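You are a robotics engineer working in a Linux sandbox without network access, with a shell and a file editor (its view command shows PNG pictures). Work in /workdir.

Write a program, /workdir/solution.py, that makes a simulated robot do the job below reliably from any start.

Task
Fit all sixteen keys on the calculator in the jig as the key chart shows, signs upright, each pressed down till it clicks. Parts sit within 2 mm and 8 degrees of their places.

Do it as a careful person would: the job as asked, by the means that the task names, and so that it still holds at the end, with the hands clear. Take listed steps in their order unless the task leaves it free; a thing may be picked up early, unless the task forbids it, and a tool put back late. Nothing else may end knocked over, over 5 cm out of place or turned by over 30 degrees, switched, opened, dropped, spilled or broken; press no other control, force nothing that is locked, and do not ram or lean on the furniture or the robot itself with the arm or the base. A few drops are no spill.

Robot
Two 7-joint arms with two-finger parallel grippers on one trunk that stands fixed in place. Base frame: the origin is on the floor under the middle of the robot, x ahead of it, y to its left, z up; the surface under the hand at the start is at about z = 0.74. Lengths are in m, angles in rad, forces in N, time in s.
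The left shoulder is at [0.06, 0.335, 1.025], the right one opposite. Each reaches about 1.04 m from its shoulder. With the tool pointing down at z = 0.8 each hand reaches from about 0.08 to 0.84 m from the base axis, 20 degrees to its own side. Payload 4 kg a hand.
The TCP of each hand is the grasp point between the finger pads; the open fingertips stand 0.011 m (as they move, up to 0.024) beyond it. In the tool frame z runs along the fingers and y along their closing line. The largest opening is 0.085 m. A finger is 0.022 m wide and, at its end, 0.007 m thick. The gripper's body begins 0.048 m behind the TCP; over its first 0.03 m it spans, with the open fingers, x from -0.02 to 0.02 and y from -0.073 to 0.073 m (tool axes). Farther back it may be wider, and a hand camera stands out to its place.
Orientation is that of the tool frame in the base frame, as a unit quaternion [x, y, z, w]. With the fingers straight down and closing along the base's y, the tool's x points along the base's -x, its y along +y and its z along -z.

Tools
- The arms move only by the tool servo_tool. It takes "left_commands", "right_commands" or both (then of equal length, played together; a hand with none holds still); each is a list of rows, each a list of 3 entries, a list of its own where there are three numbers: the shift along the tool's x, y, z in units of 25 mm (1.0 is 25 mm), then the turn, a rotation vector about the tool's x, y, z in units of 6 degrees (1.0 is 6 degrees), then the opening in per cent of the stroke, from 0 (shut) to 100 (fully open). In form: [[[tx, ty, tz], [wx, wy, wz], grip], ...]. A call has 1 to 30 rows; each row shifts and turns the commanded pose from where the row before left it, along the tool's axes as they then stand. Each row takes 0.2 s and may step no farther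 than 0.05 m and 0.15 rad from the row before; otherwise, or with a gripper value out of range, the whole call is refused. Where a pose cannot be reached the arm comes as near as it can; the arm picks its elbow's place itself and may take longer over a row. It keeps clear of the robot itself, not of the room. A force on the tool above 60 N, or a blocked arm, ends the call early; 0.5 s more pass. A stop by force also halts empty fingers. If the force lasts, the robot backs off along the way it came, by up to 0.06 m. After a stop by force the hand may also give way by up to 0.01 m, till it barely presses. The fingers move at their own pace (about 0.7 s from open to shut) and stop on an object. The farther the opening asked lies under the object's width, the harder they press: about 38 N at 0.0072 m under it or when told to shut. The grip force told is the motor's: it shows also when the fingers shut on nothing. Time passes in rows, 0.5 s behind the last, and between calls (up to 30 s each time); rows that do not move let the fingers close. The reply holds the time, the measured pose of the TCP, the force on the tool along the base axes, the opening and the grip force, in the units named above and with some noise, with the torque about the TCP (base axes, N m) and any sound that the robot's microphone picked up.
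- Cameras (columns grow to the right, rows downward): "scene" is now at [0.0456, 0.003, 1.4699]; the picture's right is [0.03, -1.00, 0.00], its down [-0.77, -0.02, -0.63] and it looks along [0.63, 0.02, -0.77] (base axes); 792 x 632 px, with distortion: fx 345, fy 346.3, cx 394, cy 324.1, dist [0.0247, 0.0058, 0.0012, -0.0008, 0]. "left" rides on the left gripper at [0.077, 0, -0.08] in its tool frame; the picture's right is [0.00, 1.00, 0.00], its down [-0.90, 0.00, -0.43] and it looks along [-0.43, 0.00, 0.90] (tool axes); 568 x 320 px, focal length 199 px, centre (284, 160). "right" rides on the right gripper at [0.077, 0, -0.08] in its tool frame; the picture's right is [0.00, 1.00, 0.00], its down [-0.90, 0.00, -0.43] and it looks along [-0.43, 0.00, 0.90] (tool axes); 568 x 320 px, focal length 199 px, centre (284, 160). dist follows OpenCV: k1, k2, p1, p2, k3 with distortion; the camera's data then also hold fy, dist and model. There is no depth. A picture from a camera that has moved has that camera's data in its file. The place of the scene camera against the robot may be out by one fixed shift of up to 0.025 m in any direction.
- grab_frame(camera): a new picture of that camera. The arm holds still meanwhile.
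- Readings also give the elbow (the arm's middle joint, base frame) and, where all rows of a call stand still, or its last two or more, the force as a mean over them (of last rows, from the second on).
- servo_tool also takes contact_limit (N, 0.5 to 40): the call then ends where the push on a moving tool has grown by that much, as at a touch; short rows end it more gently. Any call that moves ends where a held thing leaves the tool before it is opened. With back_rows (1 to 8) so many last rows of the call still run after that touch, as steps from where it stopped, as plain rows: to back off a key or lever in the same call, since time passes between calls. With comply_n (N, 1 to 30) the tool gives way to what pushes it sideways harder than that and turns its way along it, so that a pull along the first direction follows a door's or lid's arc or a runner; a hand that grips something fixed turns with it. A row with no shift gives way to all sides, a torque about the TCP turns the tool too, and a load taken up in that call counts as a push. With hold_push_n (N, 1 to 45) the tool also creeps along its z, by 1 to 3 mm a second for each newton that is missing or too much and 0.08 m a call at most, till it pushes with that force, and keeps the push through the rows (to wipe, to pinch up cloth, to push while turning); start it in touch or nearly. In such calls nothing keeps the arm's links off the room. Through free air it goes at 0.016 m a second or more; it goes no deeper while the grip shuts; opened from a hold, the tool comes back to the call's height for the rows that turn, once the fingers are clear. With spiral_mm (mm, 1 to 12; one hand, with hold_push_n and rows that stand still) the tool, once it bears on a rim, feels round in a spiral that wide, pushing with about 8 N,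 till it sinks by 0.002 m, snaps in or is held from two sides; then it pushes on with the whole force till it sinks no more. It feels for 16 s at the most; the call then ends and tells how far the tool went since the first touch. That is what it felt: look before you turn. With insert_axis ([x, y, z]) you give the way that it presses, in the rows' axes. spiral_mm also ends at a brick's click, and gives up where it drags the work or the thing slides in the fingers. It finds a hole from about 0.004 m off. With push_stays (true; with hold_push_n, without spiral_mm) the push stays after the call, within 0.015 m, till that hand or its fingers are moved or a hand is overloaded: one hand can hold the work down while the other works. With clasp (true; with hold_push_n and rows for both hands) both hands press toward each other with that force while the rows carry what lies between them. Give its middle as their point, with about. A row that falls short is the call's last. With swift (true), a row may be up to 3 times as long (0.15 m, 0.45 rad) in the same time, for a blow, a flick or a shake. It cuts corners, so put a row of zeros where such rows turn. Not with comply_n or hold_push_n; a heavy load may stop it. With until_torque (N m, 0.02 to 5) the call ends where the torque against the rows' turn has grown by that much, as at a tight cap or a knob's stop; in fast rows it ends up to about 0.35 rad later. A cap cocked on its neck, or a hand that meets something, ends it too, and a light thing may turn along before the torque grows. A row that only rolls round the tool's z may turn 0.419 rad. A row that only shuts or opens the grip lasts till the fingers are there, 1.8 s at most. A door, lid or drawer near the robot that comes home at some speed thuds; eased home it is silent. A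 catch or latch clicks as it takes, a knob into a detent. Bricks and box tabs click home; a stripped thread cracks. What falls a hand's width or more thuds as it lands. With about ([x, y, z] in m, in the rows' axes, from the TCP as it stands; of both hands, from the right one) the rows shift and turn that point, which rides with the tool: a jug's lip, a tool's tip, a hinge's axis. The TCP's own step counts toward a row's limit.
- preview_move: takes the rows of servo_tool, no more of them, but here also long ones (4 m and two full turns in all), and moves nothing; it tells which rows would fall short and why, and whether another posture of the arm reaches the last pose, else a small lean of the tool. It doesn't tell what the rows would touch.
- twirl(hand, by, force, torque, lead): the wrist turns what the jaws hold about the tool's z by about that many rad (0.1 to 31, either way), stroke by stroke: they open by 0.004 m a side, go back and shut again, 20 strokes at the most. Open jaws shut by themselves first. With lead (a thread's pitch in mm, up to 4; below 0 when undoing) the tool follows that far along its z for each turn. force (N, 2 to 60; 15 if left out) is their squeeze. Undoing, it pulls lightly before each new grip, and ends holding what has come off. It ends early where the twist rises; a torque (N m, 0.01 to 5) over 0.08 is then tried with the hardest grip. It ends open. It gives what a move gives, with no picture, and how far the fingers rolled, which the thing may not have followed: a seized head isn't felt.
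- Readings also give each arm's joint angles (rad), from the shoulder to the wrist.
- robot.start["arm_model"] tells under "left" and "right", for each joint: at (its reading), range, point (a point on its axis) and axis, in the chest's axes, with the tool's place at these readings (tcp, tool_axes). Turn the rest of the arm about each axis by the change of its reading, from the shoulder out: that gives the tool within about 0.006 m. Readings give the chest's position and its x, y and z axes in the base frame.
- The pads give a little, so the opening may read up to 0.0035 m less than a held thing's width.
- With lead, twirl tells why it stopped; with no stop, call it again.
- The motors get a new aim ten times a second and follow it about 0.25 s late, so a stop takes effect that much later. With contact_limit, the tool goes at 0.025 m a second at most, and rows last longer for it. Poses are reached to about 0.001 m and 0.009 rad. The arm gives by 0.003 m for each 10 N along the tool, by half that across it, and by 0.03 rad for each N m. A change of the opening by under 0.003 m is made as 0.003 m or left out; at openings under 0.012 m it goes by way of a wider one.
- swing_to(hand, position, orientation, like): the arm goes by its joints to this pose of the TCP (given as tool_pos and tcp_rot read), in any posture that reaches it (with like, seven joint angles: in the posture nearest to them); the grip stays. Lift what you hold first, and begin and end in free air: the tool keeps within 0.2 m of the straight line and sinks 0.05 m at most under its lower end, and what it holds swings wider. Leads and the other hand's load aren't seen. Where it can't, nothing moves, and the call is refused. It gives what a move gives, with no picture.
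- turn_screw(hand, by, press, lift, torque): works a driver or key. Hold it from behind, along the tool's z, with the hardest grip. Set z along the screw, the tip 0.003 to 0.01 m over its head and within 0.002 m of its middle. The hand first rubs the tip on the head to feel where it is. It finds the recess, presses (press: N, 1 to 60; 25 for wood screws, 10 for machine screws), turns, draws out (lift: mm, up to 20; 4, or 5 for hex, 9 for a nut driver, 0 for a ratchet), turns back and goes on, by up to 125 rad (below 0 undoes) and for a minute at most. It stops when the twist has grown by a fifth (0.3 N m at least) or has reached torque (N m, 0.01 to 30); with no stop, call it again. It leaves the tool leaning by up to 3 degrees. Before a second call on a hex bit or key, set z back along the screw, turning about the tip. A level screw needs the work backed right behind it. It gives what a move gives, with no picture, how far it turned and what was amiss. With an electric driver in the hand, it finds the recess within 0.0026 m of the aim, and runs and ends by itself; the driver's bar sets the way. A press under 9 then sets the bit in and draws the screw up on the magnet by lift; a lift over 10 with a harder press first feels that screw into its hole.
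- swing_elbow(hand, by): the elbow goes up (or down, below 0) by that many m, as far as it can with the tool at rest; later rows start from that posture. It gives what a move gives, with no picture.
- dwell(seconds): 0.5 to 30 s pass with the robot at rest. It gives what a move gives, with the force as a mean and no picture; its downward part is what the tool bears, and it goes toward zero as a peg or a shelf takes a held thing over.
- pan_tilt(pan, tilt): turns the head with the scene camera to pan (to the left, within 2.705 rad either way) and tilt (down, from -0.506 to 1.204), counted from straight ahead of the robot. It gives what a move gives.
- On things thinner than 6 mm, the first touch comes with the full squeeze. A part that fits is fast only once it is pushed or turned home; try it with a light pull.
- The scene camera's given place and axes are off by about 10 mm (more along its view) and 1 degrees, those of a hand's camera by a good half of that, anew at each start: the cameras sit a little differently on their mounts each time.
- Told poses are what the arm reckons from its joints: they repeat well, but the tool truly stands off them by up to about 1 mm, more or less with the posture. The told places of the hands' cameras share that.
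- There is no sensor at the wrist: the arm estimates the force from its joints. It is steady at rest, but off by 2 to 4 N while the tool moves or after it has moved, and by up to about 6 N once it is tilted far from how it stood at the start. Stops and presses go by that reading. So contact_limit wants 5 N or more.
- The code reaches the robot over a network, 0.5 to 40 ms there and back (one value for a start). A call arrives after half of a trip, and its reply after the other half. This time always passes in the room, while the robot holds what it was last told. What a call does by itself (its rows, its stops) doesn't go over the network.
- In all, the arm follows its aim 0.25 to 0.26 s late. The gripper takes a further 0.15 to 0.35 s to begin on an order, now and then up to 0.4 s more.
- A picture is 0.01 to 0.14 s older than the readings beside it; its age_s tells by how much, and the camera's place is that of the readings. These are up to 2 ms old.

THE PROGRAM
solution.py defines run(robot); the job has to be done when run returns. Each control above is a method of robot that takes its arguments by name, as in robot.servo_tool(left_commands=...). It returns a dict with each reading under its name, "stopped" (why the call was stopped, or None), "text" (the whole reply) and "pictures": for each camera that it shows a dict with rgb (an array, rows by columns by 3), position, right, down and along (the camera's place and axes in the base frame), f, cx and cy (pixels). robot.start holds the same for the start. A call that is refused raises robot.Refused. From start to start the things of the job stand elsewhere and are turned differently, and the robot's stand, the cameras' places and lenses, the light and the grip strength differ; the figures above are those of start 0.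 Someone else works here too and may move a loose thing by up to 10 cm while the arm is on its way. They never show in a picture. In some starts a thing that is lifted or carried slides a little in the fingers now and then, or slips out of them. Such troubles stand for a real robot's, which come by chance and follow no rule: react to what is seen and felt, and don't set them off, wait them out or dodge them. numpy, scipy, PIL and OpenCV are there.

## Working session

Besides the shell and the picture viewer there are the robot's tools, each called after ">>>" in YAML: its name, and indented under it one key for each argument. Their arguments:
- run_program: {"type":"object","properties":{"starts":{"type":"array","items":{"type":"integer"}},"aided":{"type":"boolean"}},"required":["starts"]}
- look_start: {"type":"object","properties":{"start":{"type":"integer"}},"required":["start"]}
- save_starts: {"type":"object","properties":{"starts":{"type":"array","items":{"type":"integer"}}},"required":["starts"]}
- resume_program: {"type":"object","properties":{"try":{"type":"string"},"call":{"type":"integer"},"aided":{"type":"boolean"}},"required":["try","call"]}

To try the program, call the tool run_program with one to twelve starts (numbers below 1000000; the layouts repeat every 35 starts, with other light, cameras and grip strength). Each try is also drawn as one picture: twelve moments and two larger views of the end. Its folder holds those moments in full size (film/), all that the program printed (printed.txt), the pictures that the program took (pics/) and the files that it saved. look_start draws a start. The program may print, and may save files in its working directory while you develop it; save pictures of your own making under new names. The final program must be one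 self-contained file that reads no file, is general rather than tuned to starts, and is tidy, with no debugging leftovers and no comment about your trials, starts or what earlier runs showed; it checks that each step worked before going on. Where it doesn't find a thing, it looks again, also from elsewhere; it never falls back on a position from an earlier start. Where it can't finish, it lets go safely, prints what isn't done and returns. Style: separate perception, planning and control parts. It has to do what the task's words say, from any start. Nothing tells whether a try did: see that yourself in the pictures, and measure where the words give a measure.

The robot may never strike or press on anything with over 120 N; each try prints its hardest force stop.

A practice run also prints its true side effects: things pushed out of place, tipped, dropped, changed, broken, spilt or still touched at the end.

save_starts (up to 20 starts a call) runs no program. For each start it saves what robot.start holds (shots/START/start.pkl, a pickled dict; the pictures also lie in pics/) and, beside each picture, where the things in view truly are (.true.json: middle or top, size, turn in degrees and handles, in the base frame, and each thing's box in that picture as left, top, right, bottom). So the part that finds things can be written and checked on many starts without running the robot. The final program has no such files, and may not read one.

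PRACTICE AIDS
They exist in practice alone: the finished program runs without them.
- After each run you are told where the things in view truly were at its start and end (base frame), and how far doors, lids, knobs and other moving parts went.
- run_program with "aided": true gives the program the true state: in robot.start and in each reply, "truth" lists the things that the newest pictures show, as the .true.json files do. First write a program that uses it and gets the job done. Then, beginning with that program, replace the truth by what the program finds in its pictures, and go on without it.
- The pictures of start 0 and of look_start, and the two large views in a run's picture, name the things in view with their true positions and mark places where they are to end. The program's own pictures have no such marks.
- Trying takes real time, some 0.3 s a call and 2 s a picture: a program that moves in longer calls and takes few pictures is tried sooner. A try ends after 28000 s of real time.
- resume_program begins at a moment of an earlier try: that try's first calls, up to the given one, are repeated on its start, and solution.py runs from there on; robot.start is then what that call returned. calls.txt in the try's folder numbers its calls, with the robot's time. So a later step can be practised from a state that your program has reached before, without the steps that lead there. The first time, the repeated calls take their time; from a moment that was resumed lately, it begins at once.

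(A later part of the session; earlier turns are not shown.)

```bash
cd /workdir && cat parts/46_grasp.py parts/60_arm.py parts/70_robot.py
```

```text
# =============================================================================
# Planning: how to take a key and where to bring it
# =============================================================================

SEATING_DEPTH = 5.5 * MM  # how far the fingertips reach down the cap's sides, to stay above fitted keys
FINGER_HALF_WIDTH = 11 * MM
SLACK = 4.5 * MM  # between a pad and the key before the grip
TIP_CLEARANCE = 1.2 * MM  # between a fingertip's corner and what the key rests on
TIP_OFFSETS = np.array(list(itertools.product((6, 4, 2, 0.5, -1, -2.5, -4), np.arange(-15, 15.1, 1.5)))) * MM
AXES = np.vstack([np.eye(3), -np.eye(3)])


@dataclass(eq=False)
class Pinch:
    """A way to set the pads on a part of a key: along one of its axes, or askew to that about the stem."""
    part: np.ndarray
    axis: np.ndarray
    skew: float = 0.0

    @property
    def line(self):
        """The closing line in the key's frame."""
        return turn(UP, self.skew) @ self.axis

    @property
    def middle(self):
        return self.part.mean(axis=0)

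    @property
    def width(self):
        return np.ptp(self.part, axis=0) @ abs(self.line)

    def holds(self, gap):
        """Whether the fingers stand at this part's width; a key taken askew may turn square to them."""
        return np.ptp(self.part, axis=0) @ abs(self.axis) - 4 * MM < gap < self.width + 4 * MM

    def hold(self, along, tip):
        """The tool's pose in the key's frame, for fingers that point along and end at the point tip."""
        line = self.line
        return Pose(np.column_stack([np.cross(line, along), line, along]), tip - along * fingertip(self.width))


SQUARE_PINCHES = [Pinch(CAP, axis) for axis in AXES[[0, 1, 3, 4]]]
AWKWARD_PINCHES = ([Pinch(STEM, axis) for axis in AXES[[0, 3]]] + [Pinch(CORE, axis) for axis in AXES[[2, 5]]]
                   + [Pinch(CAP, pinch.axis, skew) for pinch in SQUARE_PINCHES for skew in np.radians((30, -30))])


@dataclass
class Plan:
    """One carry of a key. hold is the tool's pose in the key's frame, and goal the key's pose at the end."""
    hand: str
    pinch: Pinch
    hold: Pose
    goal: Pose = None
    seats: bool = False
    slack: float = SLACK

    @property
    def opening(self):
        return self.pinch.width + 2 * self.slack


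def seating_hold(pinch, lean, aside):
    """A hold on the top of the cap; the fingers may lean about their closing line and stand aside."""
    along = turn(pinch.line, lean) @ -UP
    shift = along * (1, 1, 0) * 0.012 + np.cross(pinch.line, UP) * aside
    return pinch.hold(along, shift - UP * (SEATING_DEPTH - FINGER_HALF_WIDTH * abs(np.sin(lean))))


def at_ease(hand, tool):
    """Whether the arm reaches this pose and the one 40 mm above it."""
    return posture(hand, tool).feasible and posture(hand, tool.raised(0.04)).feasible


def pointing(hand, target, roll):
    """The pose that has the shut fingertips at a point, leant no more than the reach asks."""
    sideways = np.cross(outward(hand, target), UP)
    turns = [tool_rot(bearing(hand, target) + roll * SIDE[hand], sideways * lean) for lean in np.arange(0, 0.5, 0.05)]
    poses = [Pose(rot, target - rot[:, 2] * fingertip(0)) for rot in turns]
    return next((pose for pose in poses if at_ease(hand, pose)), poses[-1])


def fit_fingers(scene, key, plan):
    """Narrow the opening till the hand has room at the key; the room, below 0 where it has none."""
    tool = key.pose @ plan.hold
    rooms = {}
    for plan.slack in (SLACK, 3 * MM, 2 * MM):
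        rooms[plan.slack] = room(scene, [tool, tool.raised(0.012)], plan.opening, without=key)
        if not -5 * MM < rooms[plan.slack] < 1.5 * MM:
            break
    plan.slack = max(rooms, key=lambda slack: rooms[slack] + 0.2 * slack)
    return rooms[plan.slack] - 0.8 * MM


def cramped(plan, clearance):
    """A cost for little room around the fingers."""
    return 2 * (SLACK - plan.slack) / MM + max(0.0, 4 - clearance / MM)


def strain(plan, key):
    """A cost for a wrist that comes near its stops."""
    rolls = [posture(plan.hand, pose @ plan.hold).roll for pose in (key.pose, plan.goal)]
    return sum(6 * max(0.0, abs(roll - np.pi) - 2.6) + 0.1 * abs(roll - np.pi) for roll in rolls)


def cheapest(options, complete):
    """The best plan: options are (least cost, ...), and complete makes (further cost, plan) of one, or None."""
    best, best_cost = None, np.inf
    for cost, *option in sorted(options, key=lambda option: option[0]):
        if cost >= best_cost:
            break
        further, plan = complete(*option) or (np.inf, None)
        if cost + further < best_cost:
            best, best_cost = plan, cost + further
    return best


def plan_seating(scene, key, busy_hand, dislike):
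    """The best carry that takes an upright key straight to its socket, or None."""
    goal = scene.frame @ seat(key.cell)

    def complete(hand, pinch, lean, aside):
        plan = Plan(hand, pinch, seating_hold(pinch, lean, aside), goal, seats=True)
        if at_ease(hand, key.pose @ plan.hold) and at_ease(hand, goal.raised(0.01) @ plan.hold):
            clearance = fit_fingers(scene, key, plan)
            if clearance > 0 and room(scene, [goal.raised(0.012) @ plan.hold], plan.opening, key) > 0:
                return cramped(plan, clearance) + strain(plan, key) + dislike(plan), plan
        return None
    return cheapest([(abs(degrees) / 2 + abs(aside) / 2 + 2.5 * (hand != busy_hand),
                      hand, pinch, np.radians(degrees), aside * MM)
                     for hand in HANDS for pinch in SQUARE_PINCHES
                     for degrees in range(-16, 17, 4) for aside in (0, 4, -4)], complete)


def free_spots(scene, key):
    """Points on the open bench where a key can be set down, the handiest first."""
    spots = scene.frame(plane_grid((0.44, 0.2), 0.02).reshape(-1, 3) + (0, -0.2, 0))
    ring = 0.07 * np.array([turn(UP, angle)[:, 0] for angle in np.arange(12) * np.pi / 6])
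    spots = spots[(scene.clutter_top(spots[:, None] + ring) <= scene.bench).all(axis=1)]
    gaps = np.min([solid.distance(spots + UP * 0.01) for solid in scene.solids(key.middle, 2.0, key)], axis=0)
    costs = 4 * np.maximum(0.09 - gaps, 0) + np.linalg.norm(spots - (0.47, 0, scene.bench), axis=1)
    chosen = []
    for spot in spots[gaps > 0.035][np.argsort(costs[gaps > 0.035])]:
        if len(chosen) < 3 and all(np.linalg.norm(spot - other) > 0.07 for other in chosen):
            chosen.append(spot)
    return chosen


def tops_about(line):
    """The axes of a key that can be brought to point up by a turn about a closing line."""
    return AXES[abs(AXES @ line) < 0.05]


def relay_options(key, busy_hand):
    """Ways to take a key and set it down, each with a cost for leaning hands and for the tilt that remains.

    The key turns about the closing line, as the hand's lean changes between taking it and setting it down.
    A lean above 0 brings the camera under the hand, where it has little room.
    """
    for pinch in SQUARE_PINCHES + AWKWARD_PINCHES:
        line = pinch.line
        level = key.pose.rot @ line
        if abs(level[2]) > 0.72:
            continue
        plumb = key.pose.rot.T @ unit(level * level[2] - UP)
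        for lean, top in itertools.product(np.radians(np.arange(-60, 41, 10)), tops_about(line)):
            along = turn(line, -lean) @ plumb
            end_lean = np.arctan2(np.cross(along, -top) @ line, -along @ top)
            if np.radians(-66) < end_lean < np.radians(41):
                cost = (np.degrees(np.arccos(top[2])) / 3 + 10 * abs(level[2]) + 20 * (pinch in AWKWARD_PINCHES)
                        + sum((12 if angle > 0 else 5) * angle ** 2 for angle in (lean, end_lean)))
                for hand in HANDS:
                    yield cost + 2.5 * (hand != busy_hand), hand, pinch, along, top


def fingertip_places(pinch, along, tops):
    """Where the fingertips can end, each place with a cost, the firmest grip first.

    Whichever of the key's directions tops points up, they stay above what it rests on.
    """
    line, size = pinch.line, np.ptp(pinch.part, axis=0)
    pad = np.array([along, np.cross(line, along)])
    tips = pinch.middle + TIP_OFFSETS @ pad
    ends = np.array([x * pad[1] + y * line for x in (-FINGER_HALF_WIDTH, FINGER_HALF_WIDTH)
                     for y in (-pinch.width / 2, pinch.width / 2)])
    clear = np.all([tips @ top + (ends @ top).min() > (KEY_CORNERS @ top).min() + TIP_CLEARANCE for top in tops], axis=0)
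    if pinch.part is STEM:
        clear &= (tips[:, 2] + ends[:, 2].max() < CAP[0, 2] - TIP_CLEARANCE) & (along[2] > -0.05)
    inside = (np.indices((9, 9, 9)).reshape(3, -1).T - 4) / 9 * size @ pad.T
    covered = (inside[:, 0] < TIP_OFFSETS[:, :1]) & (abs(inside[:, 1] - TIP_OFFSETS[:, 1:]) < FINGER_HALF_WIDTH)
    areas = covered.mean(axis=1) * size.prod() / (size @ abs(pinch.axis)) / MM ** 2
    costs = np.maximum(150 - areas, 0) / 12 + np.linalg.norm(TIP_OFFSETS - (0.004, 0), axis=1) / (4 * MM)
    return [(costs[k], tips[k]) for k in np.argsort(costs) if clear[k] and areas[k] > 28]


def plan_relay(scene, key, busy_hand, dislike):
    """The best carry that sets a key down on the open bench, upright or else nearer to it; or None."""
    spots = free_spots(scene, key)

    def complete(hand, pinch, along, top):
        if not at_ease(hand, key.pose @ pinch.hold(along, pinch.middle)):
            return None
        blocked = []
        for cost, tip in fingertip_places(pinch, along, (key.pose.rot[2], top)):
            if len(blocked) < 12 and all(np.linalg.norm(tip - other) > depth for other, depth in blocked):
                plan = Plan(hand, pinch, pinch.hold(along, tip))
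                clearance = fit_fingers(scene, key, plan)
                if clearance > 0:
                    plan.goal = resting_place(scene, key, plan, top, spots)
                    return plan.goal and (cost + cramped(plan, clearance) + strain(plan, key) + dislike(plan), plan)
                blocked.append((tip, max(-clearance, 1.8 * MM)))
        return None
    return cheapest(relay_options(key, busy_hand), complete)


def resting_place(scene, key, plan, top, spots):
    """A pose on one of the spots in which the key's axis top points up and the hand has room; or None."""
    lying = np.array([np.roll(top, 1), np.cross(top, np.roll(top, 1)), top])
    height = -(KEY_CORNERS @ top).min()
    for spot in spots:
        poses = [Pose(turn(UP, yaw) @ lying, spot + UP * height) for yaw in np.radians(np.arange(0, 360, 15))]
        poses = [pose for pose in poses if at_ease(plan.hand, pose @ plan.hold)]
        for pose in sorted(poses, key=lambda pose: posture(plan.hand, pose @ plan.hold).awkwardness)[:5]:
            if room(scene, [pose @ plan.hold], plan.opening, without=key) > 0.8 * MM:
                return pose
    return None

# =============================================================================
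# Control: one arm
# =============================================================================

class Setback(Exception):
    """A step did not go as planned."""


class Arm:
    """An arm with its gripper and camera.

    aim is the commanded pose, from which the next rows count. shift brings
    this arm's readings into the frame that both arms share.
    """

    def __init__(self, robot, hand):
        self.robot, self.hand = robot, hand
        self.camera = Camera(hand)
        self.reading = robot.start
        self.shift = np.zeros(3)
        self.aim = self.pose
        self.opening = STROKE
        self.heard = []
        self.camera_offsets = []

    def read(self, name):
        return self.reading[f"{self.hand}_{name}"]

    @property
    def pose(self):
        return Pose(Rotation.from_quat(self.read("tcp_rot")).as_matrix(), self.read("tool_pos") + self.shift)

    @property
    def gap(self):
        return self.read("finger_gap")

    @property
    def roll(self):
        return np.pi - SIDE[self.hand] * self.read("joint angles")[6]

    @property
    def tangled(self):
        """Whether the elbow has strayed far from its place above the line from shoulder to wrist."""
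        joints = self.read("joint angles")
        return joints[1] < 0 or joints[3] < 0 or joints[5] < 0 or abs(joints[2]) > 1.1

    def rows(self, path):
        rows = []
        for last, pose in zip([self.aim] + path, path):
            step = last.inverse() @ pose
            spin = Rotation.from_matrix(step.rot).as_rotvec(degrees=True)
            rows.append([(step.pos / 0.025).tolist(), (spin / 6).tolist(), 100 * self.opening / STROKE])
        return {f"{self.hand}_commands": rows}

    def call(self, tool, **arguments):
        try:
            self.reading = tool(**arguments)
        except self.robot.Refused as refusal:
            raise Setback(f"a move was refused: {refusal}") from refusal
        NOW[0] = self.reading['t']  #DEV
        if time.time() - BEGUN > 2700: raise TimeUp  #DEV
        if self.reading.get("heard"):
            self.heard.append(str(self.reading["heard"]))
            log('heard', self.reading['heard'])  #DEV

    def can_follow(self, path):
        """Whether the robot finds every part of a path in reach."""
        stride = -(-len(path) // 30)
        try:
            reply = self.robot.preview_move(**self.rows(path[::-stride][::-1]))
        except self.robot.Refused:
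            log('preview refused')  #DEV
            return True
        if 'fall short' in reply['text']: log('preview', reply['text'])  #DEV
        return "fall short" not in reply["text"]

    def follow(self, path, **options):
        """Run along these poses; whether the arm got through without a stop."""
        for first in range(0, len(path), 30):
            part = path[first:first + 30]
            self.call(self.robot.servo_tool, **self.rows(part), **options)
            self.aim = part[-1]
            if self.reading["stopped"]:
                log("stopped", self.hand, self.reading["stopped"], self.read('force'), self.gap * 1000)  #DEV
                self.aim = self.pose
                return False
        return True

    def sweep(self, path, **options):
        """Follow a path through free air and settle at its end; keep aim true to where the tool comes."""
        if not self.follow(path + path[-1:], **options):
            raise Setback(f"the {self.hand} arm was stopped: {self.reading['stopped']}")
        miss = self.aim.inverse() @ self.pose
        spin = Rotation.from_matrix(miss.rot).as_rotvec()
        far = np.linalg.norm(miss.pos) > 8 * MM or np.linalg.norm(spin) > 0.08
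        if np.linalg.norm(miss.pos) > 3 * MM or np.linalg.norm(spin) > 0.03: log('miss', miss.pos * 1000, np.degrees(spin), self.read('joint angles'))  #DEV
        self.aim = self.pose if far else self.aim @ Pose.nudge(0.25 * np.append(miss.pos, spin))
        if far:
            raise Setback(f"the {self.hand} arm fell short")

    def go(self, *poses, step=0.045, **options):
        self.sweep(thread(self.hand, [self.aim, *poses], self.roll, step), **options)

    def step(self, shift, stride=0.045, **options):
        """Shift the commanded pose; whether the arm got through without a stop."""
        return self.follow(glide(self.aim, self.aim.shifted(shift), step=stride), **options)

    def trim(self, goal, point, tolerance=0.4 * MM):
        """Take out what friction in the joints leaves between a point on the tool and its goal."""
        for _ in range(4):
            miss = goal(point) - self.pose(point)
            log('   trim', miss * 1000)  #DEV
            if abs(miss).max() < tolerance or not self.step(np.clip(miss, -3 * MM, 3 * MM)):
                return

    def grip(self, opening):
        self.opening = min(opening, STROKE)
        self.follow([self.aim] * 2)

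    def untangle(self):
        """Bring the elbow back up while the tool stays where it is, in free air."""
        self.call(self.robot.swing_to, hand=self.hand, position=(self.aim.pos - self.shift).tolist(),
                  orientation=Rotation.from_matrix(self.aim.rot).as_quat().tolist(),
                  like=posture(self.hand, self.aim).joints)
        log('untangled', self.read('joint angles'))  #DEV

    def look(self):
        """A new picture. The camera's told place is finer than the tool's, but stands off it by a fixed shift."""
        picture = self.robot.grab_frame(camera=self.hand)["pictures"][self.hand]
        axes = np.array([picture["right"], picture["down"], picture["along"]]).T
        tool = Pose(Rotation.from_matrix(axes).as_matrix(), picture["position"] + self.shift) @ CAMERA_MOUNT.inverse()
        self.camera_offsets.append(tool.pos - self.pose.pos)
        view = View(self.camera, picture, tool.shifted(-np.median(self.camera_offsets, axis=0)), self.gap)
        record(view, self)  #DEV
        return view


# =============================================================================
# Control: two arms over the bench
# =============================================================================

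class Crew:
    """Both arms: one works over the bench while the other waits at its side."""

    def __init__(self, robot):
        self.arms = {hand: Arm(robot, hand) for hand in HANDS}
        self.busy = self.arms["left"]
        self.scene = None

    def park(self, arm):
        side = SIDE[arm.hand]
        rest = Pose(tool_rot(1.2 * side), (0.36, 0.45 * side, 0.98))
        if self.scene is not None and self.route(arm, rest):
            self.travel(arm, rest)
        else:
            arm.go(arm.aim.raised(max(0.0, 0.93 - arm.aim.pos[2])), rest)
        if arm.tangled:
            arm.untangle()

    def use(self, hand):
        """The arm of this side, with the other out of its way."""
        if self.busy.hand != hand or self.busy.tangled:
            log('park', self.busy.hand, self.busy.read('joint angles'))  #DEV
            self.park(self.busy)
            self.busy = self.arms[hand]
        return self.busy

    def handiest(self, point):
        """The side that is to look at a point: the busy one, unless the point is far from it."""
        distances = {hand: np.linalg.norm((point - SHOULDERS[hand])[:2]) for hand in HANDS}
        return self.busy.hand if distances[self.busy.hand] < 0.68 else min(distances, key=distances.get)

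    def route(self, arm, goal, load=None):
        """A clear path that the arm can follow, or None."""
        gap = arm.gap if load else max(arm.gap, arm.opening)
        refusals = 0
        for path in routes(self.scene, arm.hand, arm.aim, arm.roll, goal):
            if refusals < 4 and passable(self.scene, arm.aim, path, gap, load):
                if arm.can_follow(path):
                    return path
                refusals += 1
        return None

    def travel(self, arm, goal, load=None):
        """Bring the tool to a pose; load is the pose of a held key in the tool frame."""
        path = self.route(arm, goal, load)
        if path is None:
            log('no route', arm.hand, pp(arm.aim), pp(goal), arm.read('joint angles'), posture(arm.hand, goal))  #DEV
            raise Setback(f"the {arm.hand} arm finds no way to {goal.pos.round(2)}")
        arm.sweep(path)

    def look_from(self, arm, poses):
        """Pictures from those of these poses that the hand can get to."""
        views = []
        for pose in poses:
            if pose is not None and room(self.scene, [pose], STROKE) > 0.01:
                arm.opening = STROKE
                path = self.route(arm, pose)
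                if path is not None:
                    arm.sweep(path)
                    views.append(arm.look())
        return views

    def look_at(self, spot, views):
        """A list of one close picture of a spot, from a side that these pictures do not show; empty if none can be had."""
        for hand in sorted(HANDS, key=lambda hand: hand != self.handiest(spot)):
            for pose in viewpoints(self.scene, hand, self.arms[hand].roll, spot, views)[:4]:
                pictures = self.look_from(self.use(hand), [pose])
                if pictures:
                    return pictures
        return []
```

```bash
cd /workdir && cat parts/72_study.py parts/74_carry.py parts/90_job.py
```

```text
# =============================================================================
# Control: getting to know the bench
# =============================================================================

LOOKOUTS = [(0.56, 0.03, 0.96), (0.60, -0.06, 0.93), (0.48, 0.10, 0.93), (0.66, 0.10, 0.93), (0.46, -0.10, 0.93),
            (0.56, 0.22, 0.96), (0.52, -0.20, 0.96)]
# Views of the sockets: the wrist's roll, the camera's distance and how far the sockets lie to its side.
CALIBRATION_VIEWS = [(0.5, 0.22, 0.15), (0.5, 0.22, -0.15), (0.5, 0.16, 0.03), (1.5, 0.16, -0.03), (2.5, 0.165, 0.03),
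                     (3.5, 0.165, 0.0), (4.7, 0.16, 0.0)]
SURVEY_SPOTS = [(0.09, 0.11), (0.27, 0.11), (0.27, -0.02), (0.09, -0.02), (0.09, -0.16), (0.27, -0.16)]
SURE_SIGN, SURE_TURN = 12.0, 3.0  # leads of a reading over the next best


def find_jig(crew):
    """Look down on the bench from above till the calculator shows; its rough frame."""
    arm = crew.use("left")
    for place in LOOKOUTS:
        arm.go(Pose(tool_rot(0.1), place))
        sighting = find_calculator(arm.look(), BENCH_HEIGHT_GUESS)
        if sighting:
            return sighting.frame
    raise Setback("the calculator is not in sight")


def touch_deck(crew, arm):
    """Feel for the calculator's bare deck with shut fingers; the height of the bench as this arm reckons it."""
    target = crew.scene.frame((-0.015 * SIDE[arm.hand], -0.02, DECK_HEIGHT + 0.025))
    arm.opening = 0.0
    crew.travel(arm, pointing(arm.hand, target, 0.5))
    for _ in range(3):
        if not arm.step(-0.05 * UP, 4 * MM, contact_limit=6):
            touched = arm.pose(FINGERTIPS)[:, 2].min()
            arm.step(-3 * MM * UP)
            pressed = arm.pose(FINGERTIPS)[:, 2].min()
            log('touch', arm.hand, touched * 1000, pressed * 1000, arm.read('force'))  #DEV
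            if touched - pressed < MM:
                arm.step(0.04 * UP)
                return touched - DECK_HEIGHT
    raise Setback("the calculator's deck was not felt")


def calibrate_arm(crew, arm):
    """Find how the arm's camera sits and where this arm has the calculator; its frame and the pictures."""
    bench, side = touch_deck(crew, arm), SIDE[arm.hand]
    middle = crew.scene.frame((0, 0, DECK_HEIGHT))
    views = []
    for further in (0.0, 0.45, 0.9):
        yaws = [bearing(arm.hand, middle) + side * (roll + further) for roll, _, _ in CALIBRATION_VIEWS]
        views += crew.look_from(arm, [viewpoint(arm.hand, middle + turn(UP, yaw)[:, 1] * aside, yaw, distance)
                                      for yaw, (_, distance, aside) in zip(yaws, CALIBRATION_VIEWS)])
        frame = calibrate(arm.camera, views, bench)
        if frame is not None:
            log('calibrated', arm.hand, pp(frame), np.degrees(frame.yaw), arm.camera.residual[0], arm.camera.residual[1][:6] * 1000, arm.camera.residual[2], len(views))  #DEV
            return frame, views
    raise Setback(f"the {arm.hand} camera does not show the sockets well")


def read_chart(crew):
    """Look at the chart behind the jig from several places; its signs."""
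    scene, sightings = crew.scene, []
    guess = scene.frame @ chart_pose(0.05, 0.27, 0.11, 0.0, CHART_SLOPE)
    lean = guess.rot[:, 0] * np.radians(44)
    for hand, aside, distance in [("left", -0.05, 0.3), ("left", 0.04, 0.3), ("left", 0.0, 0.28), ("left", -0.1, 0.36),
                                  ("right", 0.1, 0.36), ("right", 0.0, 0.36), ("right", 0.05, 0.3)]:
        arm = crew.use(hand)
        pose = viewpoint(hand, guess((aside, 0, 0)), guess.yaw + np.pi / 2, distance, lean, drop=-0.2)
        for view in crew.look_from(arm, [pose]):
            cells = find_chart_cells(view, guess)
            log('chart', cells is not None)  #DEV
            if cells is not None:
                sightings.append((view, cells))
                guess = guess @ Pose(pos=view.on_plane(cells, guess).mean(axis=0))
        if len(sightings) == 3:
            break
    if len(sightings) < 2:
        raise Setback("the key chart is not readable")
    scene.charts = [locate_chart(sightings, guess)]
    log('chart', pp(scene.frame.inverse() @ scene.charts[0].pose), scene.charts[0].extent[0, 0] / CHART_CARD[0, 0])  #DEV
    keep('chart', (scene.charts[0].pose.rot, scene.charts[0].pose.pos, scene.charts[0].extent, Signs(sightings).pictures))  #DEV
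    return Signs(sightings)


def prepare(crew):
    """Park both arms, find the calculator and set both cameras by it; the pictures that were taken."""
    for arm in crew.arms.values():
        crew.park(arm)
    TAG[0] = 'lookout'  #DEV
    crew.scene = Scene(find_jig(crew))
    TAG[0] = 'cal'  #DEV
    right = crew.use("right")
    frame, views = calibrate_arm(crew, right)
    crew.scene = Scene(frame)
    left = crew.use("left")
    own, more = calibrate_arm(crew, left)
    left.shift = frame.pos - own.pos
    left.aim = left.aim.shifted(left.shift)
    crew.scene = Scene(Pose.flat(*frame.pos, frame.yaw + wrap(own.yaw - frame.yaw) / 2))
    keep('frame', (crew.scene.frame.rot, crew.scene.frame.pos, left.shift))  #DEV
    return views + [view.shifted(left.shift) for view in more]


def gather(crew, views, spots):
    """List the keys at these spots, and look again from nearby where the pictures leave a doubt."""
    scene = crew.scene
    for spot in recognise(scene, views, spots)[:4]:
        if scene.missing > 0 and all(np.linalg.norm((spot - key.middle)[:2]) > 0.014 for key in scene.loose):
            close = []
            for _ in range(3):
                close += crew.look_at(spot, close)
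            recognise(scene, close, [spot], PLAIN_KEY - 0.06)


def survey(crew, views, number):
    """Look over the bench with both hands, each time from a little elsewhere, and list the loose keys anew."""
    scene, views = crew.scene, list(views)
    TAG[0] = 'survey'  #DEV
    elsewhere = turn(UP, 2.4 * number)[:, 0] * 0.03 * (number > 0)
    for hand in sorted(HANDS, key=lambda hand: hand != crew.busy.hand):
        side = SIDE[hand]
        targets = [scene.frame((-side * across, ahead, 0)) + elsewhere for across, ahead in SURVEY_SPOTS]
        yaws = [side * max(side * bearing(hand, target) + 0.35, 0.0) for target in targets]
        views += crew.look_from(crew.use(hand), [viewpoint(hand, *pair, 0.26) for pair in zip(targets, yaws)])
    scene.loose = []
    gather(crew, views, scene.survey(views))
    log('survey', len(views), 'views', len(scene.loose), 'keys', [pp(tray.pose) for tray in scene.trays], clock())  #DEV


def comb(crew, hint):
    """Search the jig and the trays, on which the map shows no keys, beginning nearest to a hint."""
    scene = crew.scene
    TAG[0] = 'comb'  #DEV
    for area in sorted([Solid(scene.frame, JIG_PLATE)] + scene.trays, key=lambda area: area.distance(hint)):
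        middle, views = area.pose(area.extent.mean(axis=0)), []
        arm = crew.use(crew.handiest(middle))
        for roll in (0.6, 1.9, 3.1, 4.4, 5.7):
            views += crew.look_from(arm, [viewpoint(arm.hand, middle, bearing(arm.hand, middle) + roll, 0.2)])
        spots = plane_grid(np.ptp(area.extent, axis=0)[:2] + 0.014, 0.028).reshape(-1, 3) @ area.pose.rot.T + middle
        spots[:, 2] = scene.support(spots) + 0.01
        gather(crew, views, sorted(spots, key=lambda spot: np.linalg.norm(spot - hint)))
        log('comb', len(views), 'views', len(scene.loose), 'keys', scene.missing, 'missing', clock())  #DEV
        if scene.missing <= 0:
            return


def take_reading(scene, signs, key, views):
    """Read an upright key's sign and turn its frame to match; whether the reading is sure."""
    reading = signs.read(views, key.pose, scene.solids(key.middle, 0.08, key))
    log('  read', NAMES[CELLS.index(reading.cell)], 'rev', reading.reversed, 'lead', reading.lead, 'turn', reading.turn_lead, 'like', reading.likeness)  #DEV
    if reading.lead < SURE_SIGN or reading.likeness < 0.7 or reading.cell in scene.fitted:
        return False
    key.cell = reading.cell
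    if not signs.needs_turn(key.cell):
        return True
    if reading.reversed:
        key.pose = key.pose @ HALF_TURN
    return reading.turn_lead > SURE_TURN


def study(crew, signs, key):
    """Look at a key from nearby till its pose is sure, and its sign too if it stands upright."""
    scene, close, earlier = crew.scene, [], key.views[:3]
    TAG[0] = 'study'  #DEV
    key.cell = None
    while len(close) < 6:
        more = crew.look_at(key.middle, close)
        if not more:
            break
        close += more
        fit = fit_key(scene, close + earlier, key.middle, ALL_TURNS, key)
        newest = rate_key(close[-1:], fit.pose, scene.solids(key.middle, 0.08, key))
        log('  study', close[-1].number, pp(fit.pose), 'ev', fit.evidence, 'sh', fit.share, 'newest', newest.share)  #DEV
        if earlier and newest.share < DOUBTFUL_KEY:
            earlier = []
            continue
        if fit.share < DOUBTFUL_KEY and len(close) >= 3:
            break
        if fit.share > (DOUBTFUL_KEY if len(close) >= 4 else SURE_KEY) and len(close + earlier) >= 2:
            key.pose, key.views = fit.pose, close + earlier
            if key.pose.tilt < np.radians(15) and take_reading(scene, signs, key, key.views):
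                return
            if not key.upright and len(close) >= 4:
                return
    if key.cell is None and (key.upright or len(close) < 2 or fit.share < DOUBTFUL_KEY):
        raise Setback(f"no readable key at {key.middle.round(2)}")


# =============================================================================
# Control: carrying, fitting and pressing a key
# =============================================================================

HOVER = 0.035
ENTERED = 2.2 * MM  # a stem this deep in its socket is past the rim
HOME = 1.6 * MM  # a key that is felt this near to the height of its seat is home
PRESSES = [(6, 0), (6, 1.5), (9, 2), (13, 2.5)]  # in mm: how far beyond the seat to aim, and how widely to rock
PROBES = [np.zeros(3)] + [turn(UP, angle)[:, 1] * radius * MM for radius in (1.6, 3.0)
                          for angle in np.radians([0, 180, 90, 270, 45, 225, 135, 315])]


class Carry:
    """One key from its place to its goal. held is its pose in the tool frame while it is gripped."""

    def __init__(self, crew, signs, key, plan):
        self.crew, self.scene, self.signs, self.key, self.plan = crew, crew.scene, signs, key, plan
        self.arm = crew.use(plan.hand)
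        self.held = None

    @property
    def gripping(self):
        return self.plan.pinch.holds(self.arm.gap)

    def tool_for(self, pose):
        return pose @ self.held.inverse()

    def aim_anew(self):
        """From above the key, check that it is still there and as it was read, and take its place afresh."""
        key, solids = self.key, self.scene.solids(self.key.middle, 0.08, self.key)
        TAG[0] = 'pregrasp'  #DEV
        view = self.arm.look()
        pose = align_key([view], key.pose, solids, STANDING if key.pose.tilt < 1e-3 else [MM] * 3 + [0.02] * 3)
        evidence, most = key_evidence(view, pose, solids)
        log('  pregrasp', view.number, (pose.pos - key.pose.pos) * 1000, np.degrees(pose.angle_to(key.pose)), 'share', evidence / max(most, 1), most)  #DEV
        if evidence < 0.2 * most:
            raise Setback(f"the key at {key.middle.round(2)} has been moved")
        key.pose, cell = pose, key.cell
        if self.plan.seats:
            take_reading(self.scene, self.signs, key, [view] + key.views)
            if key.cell != cell or key.pose is not pose:
                raise Setback("a key reads otherwise than before")

    def pick(self):
        arm, key, plan = self.arm, self.key, self.plan
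        arm.opening = plan.opening
        self.crew.travel(arm, (key.pose @ plan.hold).raised(HOVER))
        self.aim_anew()
        grasp = key.pose @ plan.hold
        arm.go(grasp.raised(0.022))
        arm.trim(grasp.raised(0.022), FINGERTIPS.mean(axis=0), min(plan.slack / 3, 1.2 * MM))
        if not arm.step(-0.022 * UP, 5 * MM, contact_limit=8):
            raise Setback(f"the fingers met something at {key.middle.round(2)}")
        arm.trim(grasp, FINGERTIPS.mean(axis=0), 0.8 * MM)
        arm.grip(0.0)
        log('  gripped', arm.gap * 1000, arm.read('finger_force'), (arm.pose.pos - grasp.pos) * 1000)  #DEV
        self.held = squared(arm.pose.inverse() @ key.pose, plan.pinch.line, plan.pinch.middle)
        self.scene.loose.remove(key)
        if not self.gripping:
            raise Setback(f"the grip at {key.middle.round(2)} missed")
        arm.go(arm.aim.raised(6 * MM), arm.aim.raised(HOVER), step=0.01)
        self.check_grip()
        TAG[0] = 'held'  #DEV
        view = arm.look()
        before = self.held  #DEV
        keep('held', (self.held.rot, self.held.pos))  #DEV
        self.held = measure_hold(view, self.held)
        log('  held', view.number, (self.held(STEM_TIP) - before(STEM_TIP)) * 1000, (self.held.pos - before.pos) * 1000, np.degrees(self.held.angle_to(before)), 'share', rate_key([view], view.tool @ self.held, []).share, *(['sign', *self.signs.locate(view, view.tool @ self.held.shifted(0), key.cell)] if plan.seats else []))  #DEV

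    def check_grip(self):
        if not self.gripping:
            raise Setback("a key slipped out of the fingers")

    def bring(self, pose):
        """Carry the key to a pose in free air."""
        self.crew.travel(self.arm, self.tool_for(pose), self.held)
        self.check_grip()

    def let_go(self, rise):
        self.arm.grip(self.plan.opening)
        self.held = None
        self.arm.step(rise * UP, 0.01)

    def put_down(self, goal):
        arm = self.arm
        self.bring(goal.raised(0.03))
        arm.go(self.tool_for(goal.raised(3 * MM)), step=0.01)
        arm.trim(self.tool_for(goal.raised(3 * MM)), self.held.pos, 0.6 * MM)
        self.check_grip()
        arm.step(-3.8 * MM * UP, 2 * MM)
        self.key.pose, self.key.views = arm.pose @ self.held, []
        log('  put', pp(self.key.pose), arm.read('force'))  #DEV
        self.scene.loose.append(self.key)
        self.let_go(HOVER)

    def insert(self):
        """Set the stem into its socket, as far as the fingers allow; the calculator's frame as seen from there."""
        arm, cell = self.arm, self.key.cell
        self.bring((self.scene.frame @ seat(cell)).raised(STEM_LENGTH + 0.02))
        arm.go(self.tool_for((self.scene.frame @ seat(cell)).raised(STEM_LENGTH + 5 * MM)), step=0.01)
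        self.check_grip()
        TAG[0] = 'hover'  #DEV
        view = arm.look()
        frame = sight_calculator(view, self.scene)
        slide, match = self.signs.locate(view, view.tool @ self.held, cell)
        log('  hover', view.number, (frame(socket(cell)) - self.scene.frame(socket(cell))) * 1000, np.degrees(frame.yaw - self.scene.frame.yaw), 'slide', slide * 1000, match, arm.gap * 1000)  #DEV
        if match > 0.6 and np.linalg.norm(slide) > 1.3 * MM:
            raise Setback("a key has slid in the fingers")
        arm.heard.clear()
        for probe in PROBES:
            above = self.tool_for((frame @ Pose(pos=probe) @ seat(cell)).raised(STEM_LENGTH + 2 * MM))
            arm.follow(glide(arm.aim, above))
            arm.trim(above, self.held(STEM_TIP))
            if self.sinks(frame(socket(cell))):
                return frame
            arm.step(UP * (above.pos[2] - arm.aim.pos[2]))
            self.check_grip()
        raise Setback("a key does not enter its socket")

    def sinks(self, mouth):
        """Push the key down; whether its stem goes into the socket rather than standing on the rim."""
        def depth():
            return mouth[2] - self.arm.pose(self.held(STEM_TIP))[2]
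        self.arm.step((-depth() + 4.5 * MM) * -UP, 1.7 * MM)
        first = depth()
        log('  push', first * 1000, (self.arm.pose(self.held(STEM_TIP)) - mouth)[:2] * 1000, self.arm.read('force'))  #DEV
        if first > ENTERED:
            return True
        self.arm.step(-3 * MM * UP, 1.5 * MM)
        log('  push more', depth() * 1000, self.arm.read('force'))  #DEV
        return depth() > ENTERED or depth() > first + 1.3 * MM

    def fit(self):
        arm, cell = self.arm, self.key.cell
        home = self.insert() @ seat(cell)
        arm.step(UP * min(0.0, home.pos[2] - arm.pose(FINGERTIPS)[:, 2].min()))
        log('  deeper', (home.pos[2] - STEM_LENGTH - arm.pose(self.held(STEM_TIP))[2]) * 1000, arm.read('force'))  #DEV
        self.let_go(SEATING_DEPTH + 7 * MM)
        proud = press(arm, home)
        if abs(proud) < HOME:
            self.scene.fitted[cell] = self.scene.frame @ seat(cell)
        elif 0 < proud < STEM_LENGTH - ENTERED:
            press_home(self.crew, cell)
        else:
            raise Setback("a key has not stayed in its socket")

    def give_up(self):
        """After a setback: come clear, and set the key on the open bench if it is still held."""
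        arm = self.arm
        if self.held is not None and self.gripping:
            arm.step(0.02 * UP)
            self.plan.hold = self.held.inverse()
            spots = free_spots(self.scene, self.key)
            for top in sorted(tops_about(self.plan.pinch.line), key=lambda top: top @ self.plan.hold.rot[:, 2]):
                goal = resting_place(self.scene, self.key, self.plan, top, spots)
                if goal is not None:
                    self.put_down(goal)
                    return
        arm.grip(max(self.plan.opening, arm.gap + 4 * MM))
        arm.step(HOVER * UP)


def press(arm, home):
    """Press a key that stands in its socket with the shut fingers; how far above its pose home it is then felt.

    A key that leans in its socket wedges, so the fingers rock it where it does not click.
    """
    arm.grip(0.0)
    tips = arm.pose(FINGERTIPS)
    weights = np.exp((tips[:, 2].min() - tips[:, 2]) / MM)
    point = weights @ FINGERTIPS / weights.sum()

    def aside():
        return (home.pos - arm.pose(point)) * (1, 1, 0)
    if np.linalg.norm(aside()) > MM:
        arm.step(aside())
    for beyond, radius in np.array(PRESSES) * MM:
        arm.step(UP * (home.pos[2] - beyond - arm.aim(FINGERTIPS)[:, 2].min()) + aside() * (radius > 0), 3 * MM)
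        if radius:
            arm.follow([arm.aim.shifted(turn(UP, angle)[:, 0] * radius) for angle in np.arange(11) * np.pi / 5] + [arm.aim])
        proud = arm.pose(FINGERTIPS)[:, 2].min() - home.pos[2]
        log('  press', proud * 1000, aside()[:2] * 1000, arm.read('force'), arm.heard)  #DEV
        if (proud < HOME and arm.heard) or not -HOME < proud < STEM_LENGTH - MM:
            break
    arm.step(UP * (beyond + 0.025))
    return proud


def press_home(crew, cell):
    """Press home the key that stands in this socket, with the nearer hand or else the other."""
    home = crew.scene.frame @ seat(cell)
    for hand in sorted(HANDS, key=lambda hand: np.linalg.norm(home.pos - SHOULDERS[hand])):
        arm = crew.use(hand)
        arm.opening = 0.0
        arm.heard.clear()
        crew.travel(arm, pointing(hand, home.pos + 0.02 * UP, 1.0))
        if abs(press(arm, home)) < HOME:
            crew.scene.fitted[cell] = home
            return
    raise Setback("a key does not go home")

# =============================================================================
# Control: the job
# =============================================================================

MOST_SURVEYS, MOST_FRUITLESS = 30, 7


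class Job:
    """Surveys the bench and fits the keys it finds; after each setback it surveys again."""

    def __init__(self, crew):
        self.crew = crew
        self.signs = self.last_seen = None
        self.troubles = []  # (place, plan or None) of each setback

    @property
    def scene(self):
        return self.crew.scene

    def troubles_at(self, key):
        return [plan for place, plan in self.troubles if np.linalg.norm((place - key.middle)[:2]) < 0.015]

    def next_key(self):
        """Keys on the calculator come first, troublesome and tipped ones last."""
        def rank(key):
            on_calculator = key.middle[2] > self.scene.bench + DECK_HEIGHT
            return (len(self.troubles_at(key)) - on_calculator, not key.upright,
                    self.crew.handiest(key.middle) != self.crew.busy.hand, key.middle[0])
        return min(self.scene.loose, key=rank)

    def plan(self, key):
        failed = [plan for plan in self.troubles_at(key) if plan is not None]

        def dislike(plan):
            return sum(8.0 for other in failed if other.hand == plan.hand and other.hold.angle_to(plan.hold) < 0.3)
        request = self.scene, key, self.crew.busy.hand, dislike
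        return (plan_seating(*request) if key.upright else None) or plan_relay(*request)

    def fit(self, key):
        """Bring one key to its socket, by way of the open bench if it has to be turned or handed on."""
        for _ in range(5):
            place, plan, carry = key.middle, None, None
            log('KEY', pp(key.pose))  #DEV
            try:
                study(self.crew, self.signs, key)
                if key.cell is not None and stands_in_its_socket(self.scene, key):
                    self.scene.loose.remove(key)
                    press_home(self.crew, key.cell)
                    return
                plan = self.plan(key)
                if plan is None:
                    raise Setback(f"no grip for the key at {place.round(2)}")
                log('  plan', plan.hand, 'seats' if plan.seats else 'relay', plan.pinch.width * 1000, np.degrees(plan.pinch.skew), plan.slack * 1000, 'lean', *[np.degrees(np.arcsin(-(pose @ plan.hold).rot[2, 0])) for pose in (key.pose, plan.goal)], 'tip', plan.hold((0, 0, 0.024)) * 1000, pp(plan.goal), self.crew.arms[plan.hand].read('joint angles'))  #DEV
                carry = Carry(self.crew, self.signs, key, plan)
                carry.pick()
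                if plan.seats:
                    carry.fit()
                    log('FITTED', NAMES[CELLS.index(key.cell)], len(self.scene.fitted), clock())  #DEV
                    return
                carry.put_down(plan.goal)
            except Setback:
                self.troubles.append((place, plan))
                self.last_seen = self.crew.busy.pose.pos
                if carry:
                    carry.give_up()
                raise
        raise Setback("a key does not come upright")

    def work(self):
        views = prepare(self.crew)
        TAG[0] = 'chart'  #DEV
        self.signs = read_chart(self.crew)
        self.last_seen = self.scene.frame.pos
        fruitless = 0
        for number in range(MOST_SURVEYS):
            before = len(self.scene.fitted)
            try:
                survey(self.crew, views, number)
                if self.scene.missing > 0:
                    comb(self.crew, self.last_seen)
                while self.scene.loose:
                    self.fit(self.next_key())
                if len(self.scene.fitted) == len(CELLS):
                    self.check()
            except Setback as setback:
                print(f"setback: {setback}")
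                log('SETBACK', setback)  #DEV
            views, fruitless = [], 0 if len(self.scene.fitted) > before else fruitless + 1
            if len(self.scene.fitted) == len(CELLS) or fruitless == MOST_FRUITLESS:
                return

    def check(self):
        """Look at the calculator from several sides, and strike off each key that is not seen in its place."""
        scene, views = self.scene, []
        TAG[0] = 'check'  #DEV
        middle = scene.frame((0, 0, DECK_HEIGHT))
        arm = self.crew.use(self.crew.handiest(middle))
        for roll in (1.0, 3.1, 5.2):
            views += self.crew.look_from(arm, [viewpoint(arm.hand, middle, bearing(arm.hand, middle) + roll, 0.16)])
        for cell in CELLS if views else []:
            reading = self.signs.read(views, scene.frame @ seat(cell), [])
            log('check', NAMES[CELLS.index(cell)], NAMES[CELLS.index(reading.cell)], reading.reversed, reading.lead, reading.turn_lead, reading.likeness)  #DEV
            upside_down = reading.reversed and reading.turn_lead > SURE_TURN and self.signs.needs_turn(cell)
            if reading.cell != cell or upside_down:
                del scene.fitted[cell]


def run(robot):
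    crew = Crew(robot)
    try:
        Job(crew).work()
    except Setback as setback:
        print(f"stopped: {setback}")
        log('STOPPED', setback)  #DEV
    except TimeUp: print('TIME UP'); return  #DEV
    crew.busy.opening = STROKE
    crew.park(crew.busy)
    undone = [(row + 1, column + 1) for row, column in CELLS if not crew.scene or (row, column) not in crew.scene.fitted]
    log('END', undone, clock())  #DEV
    print(f"not done: the keys in (row, column) {undone}" if undone else "all sixteen keys are fitted")
```

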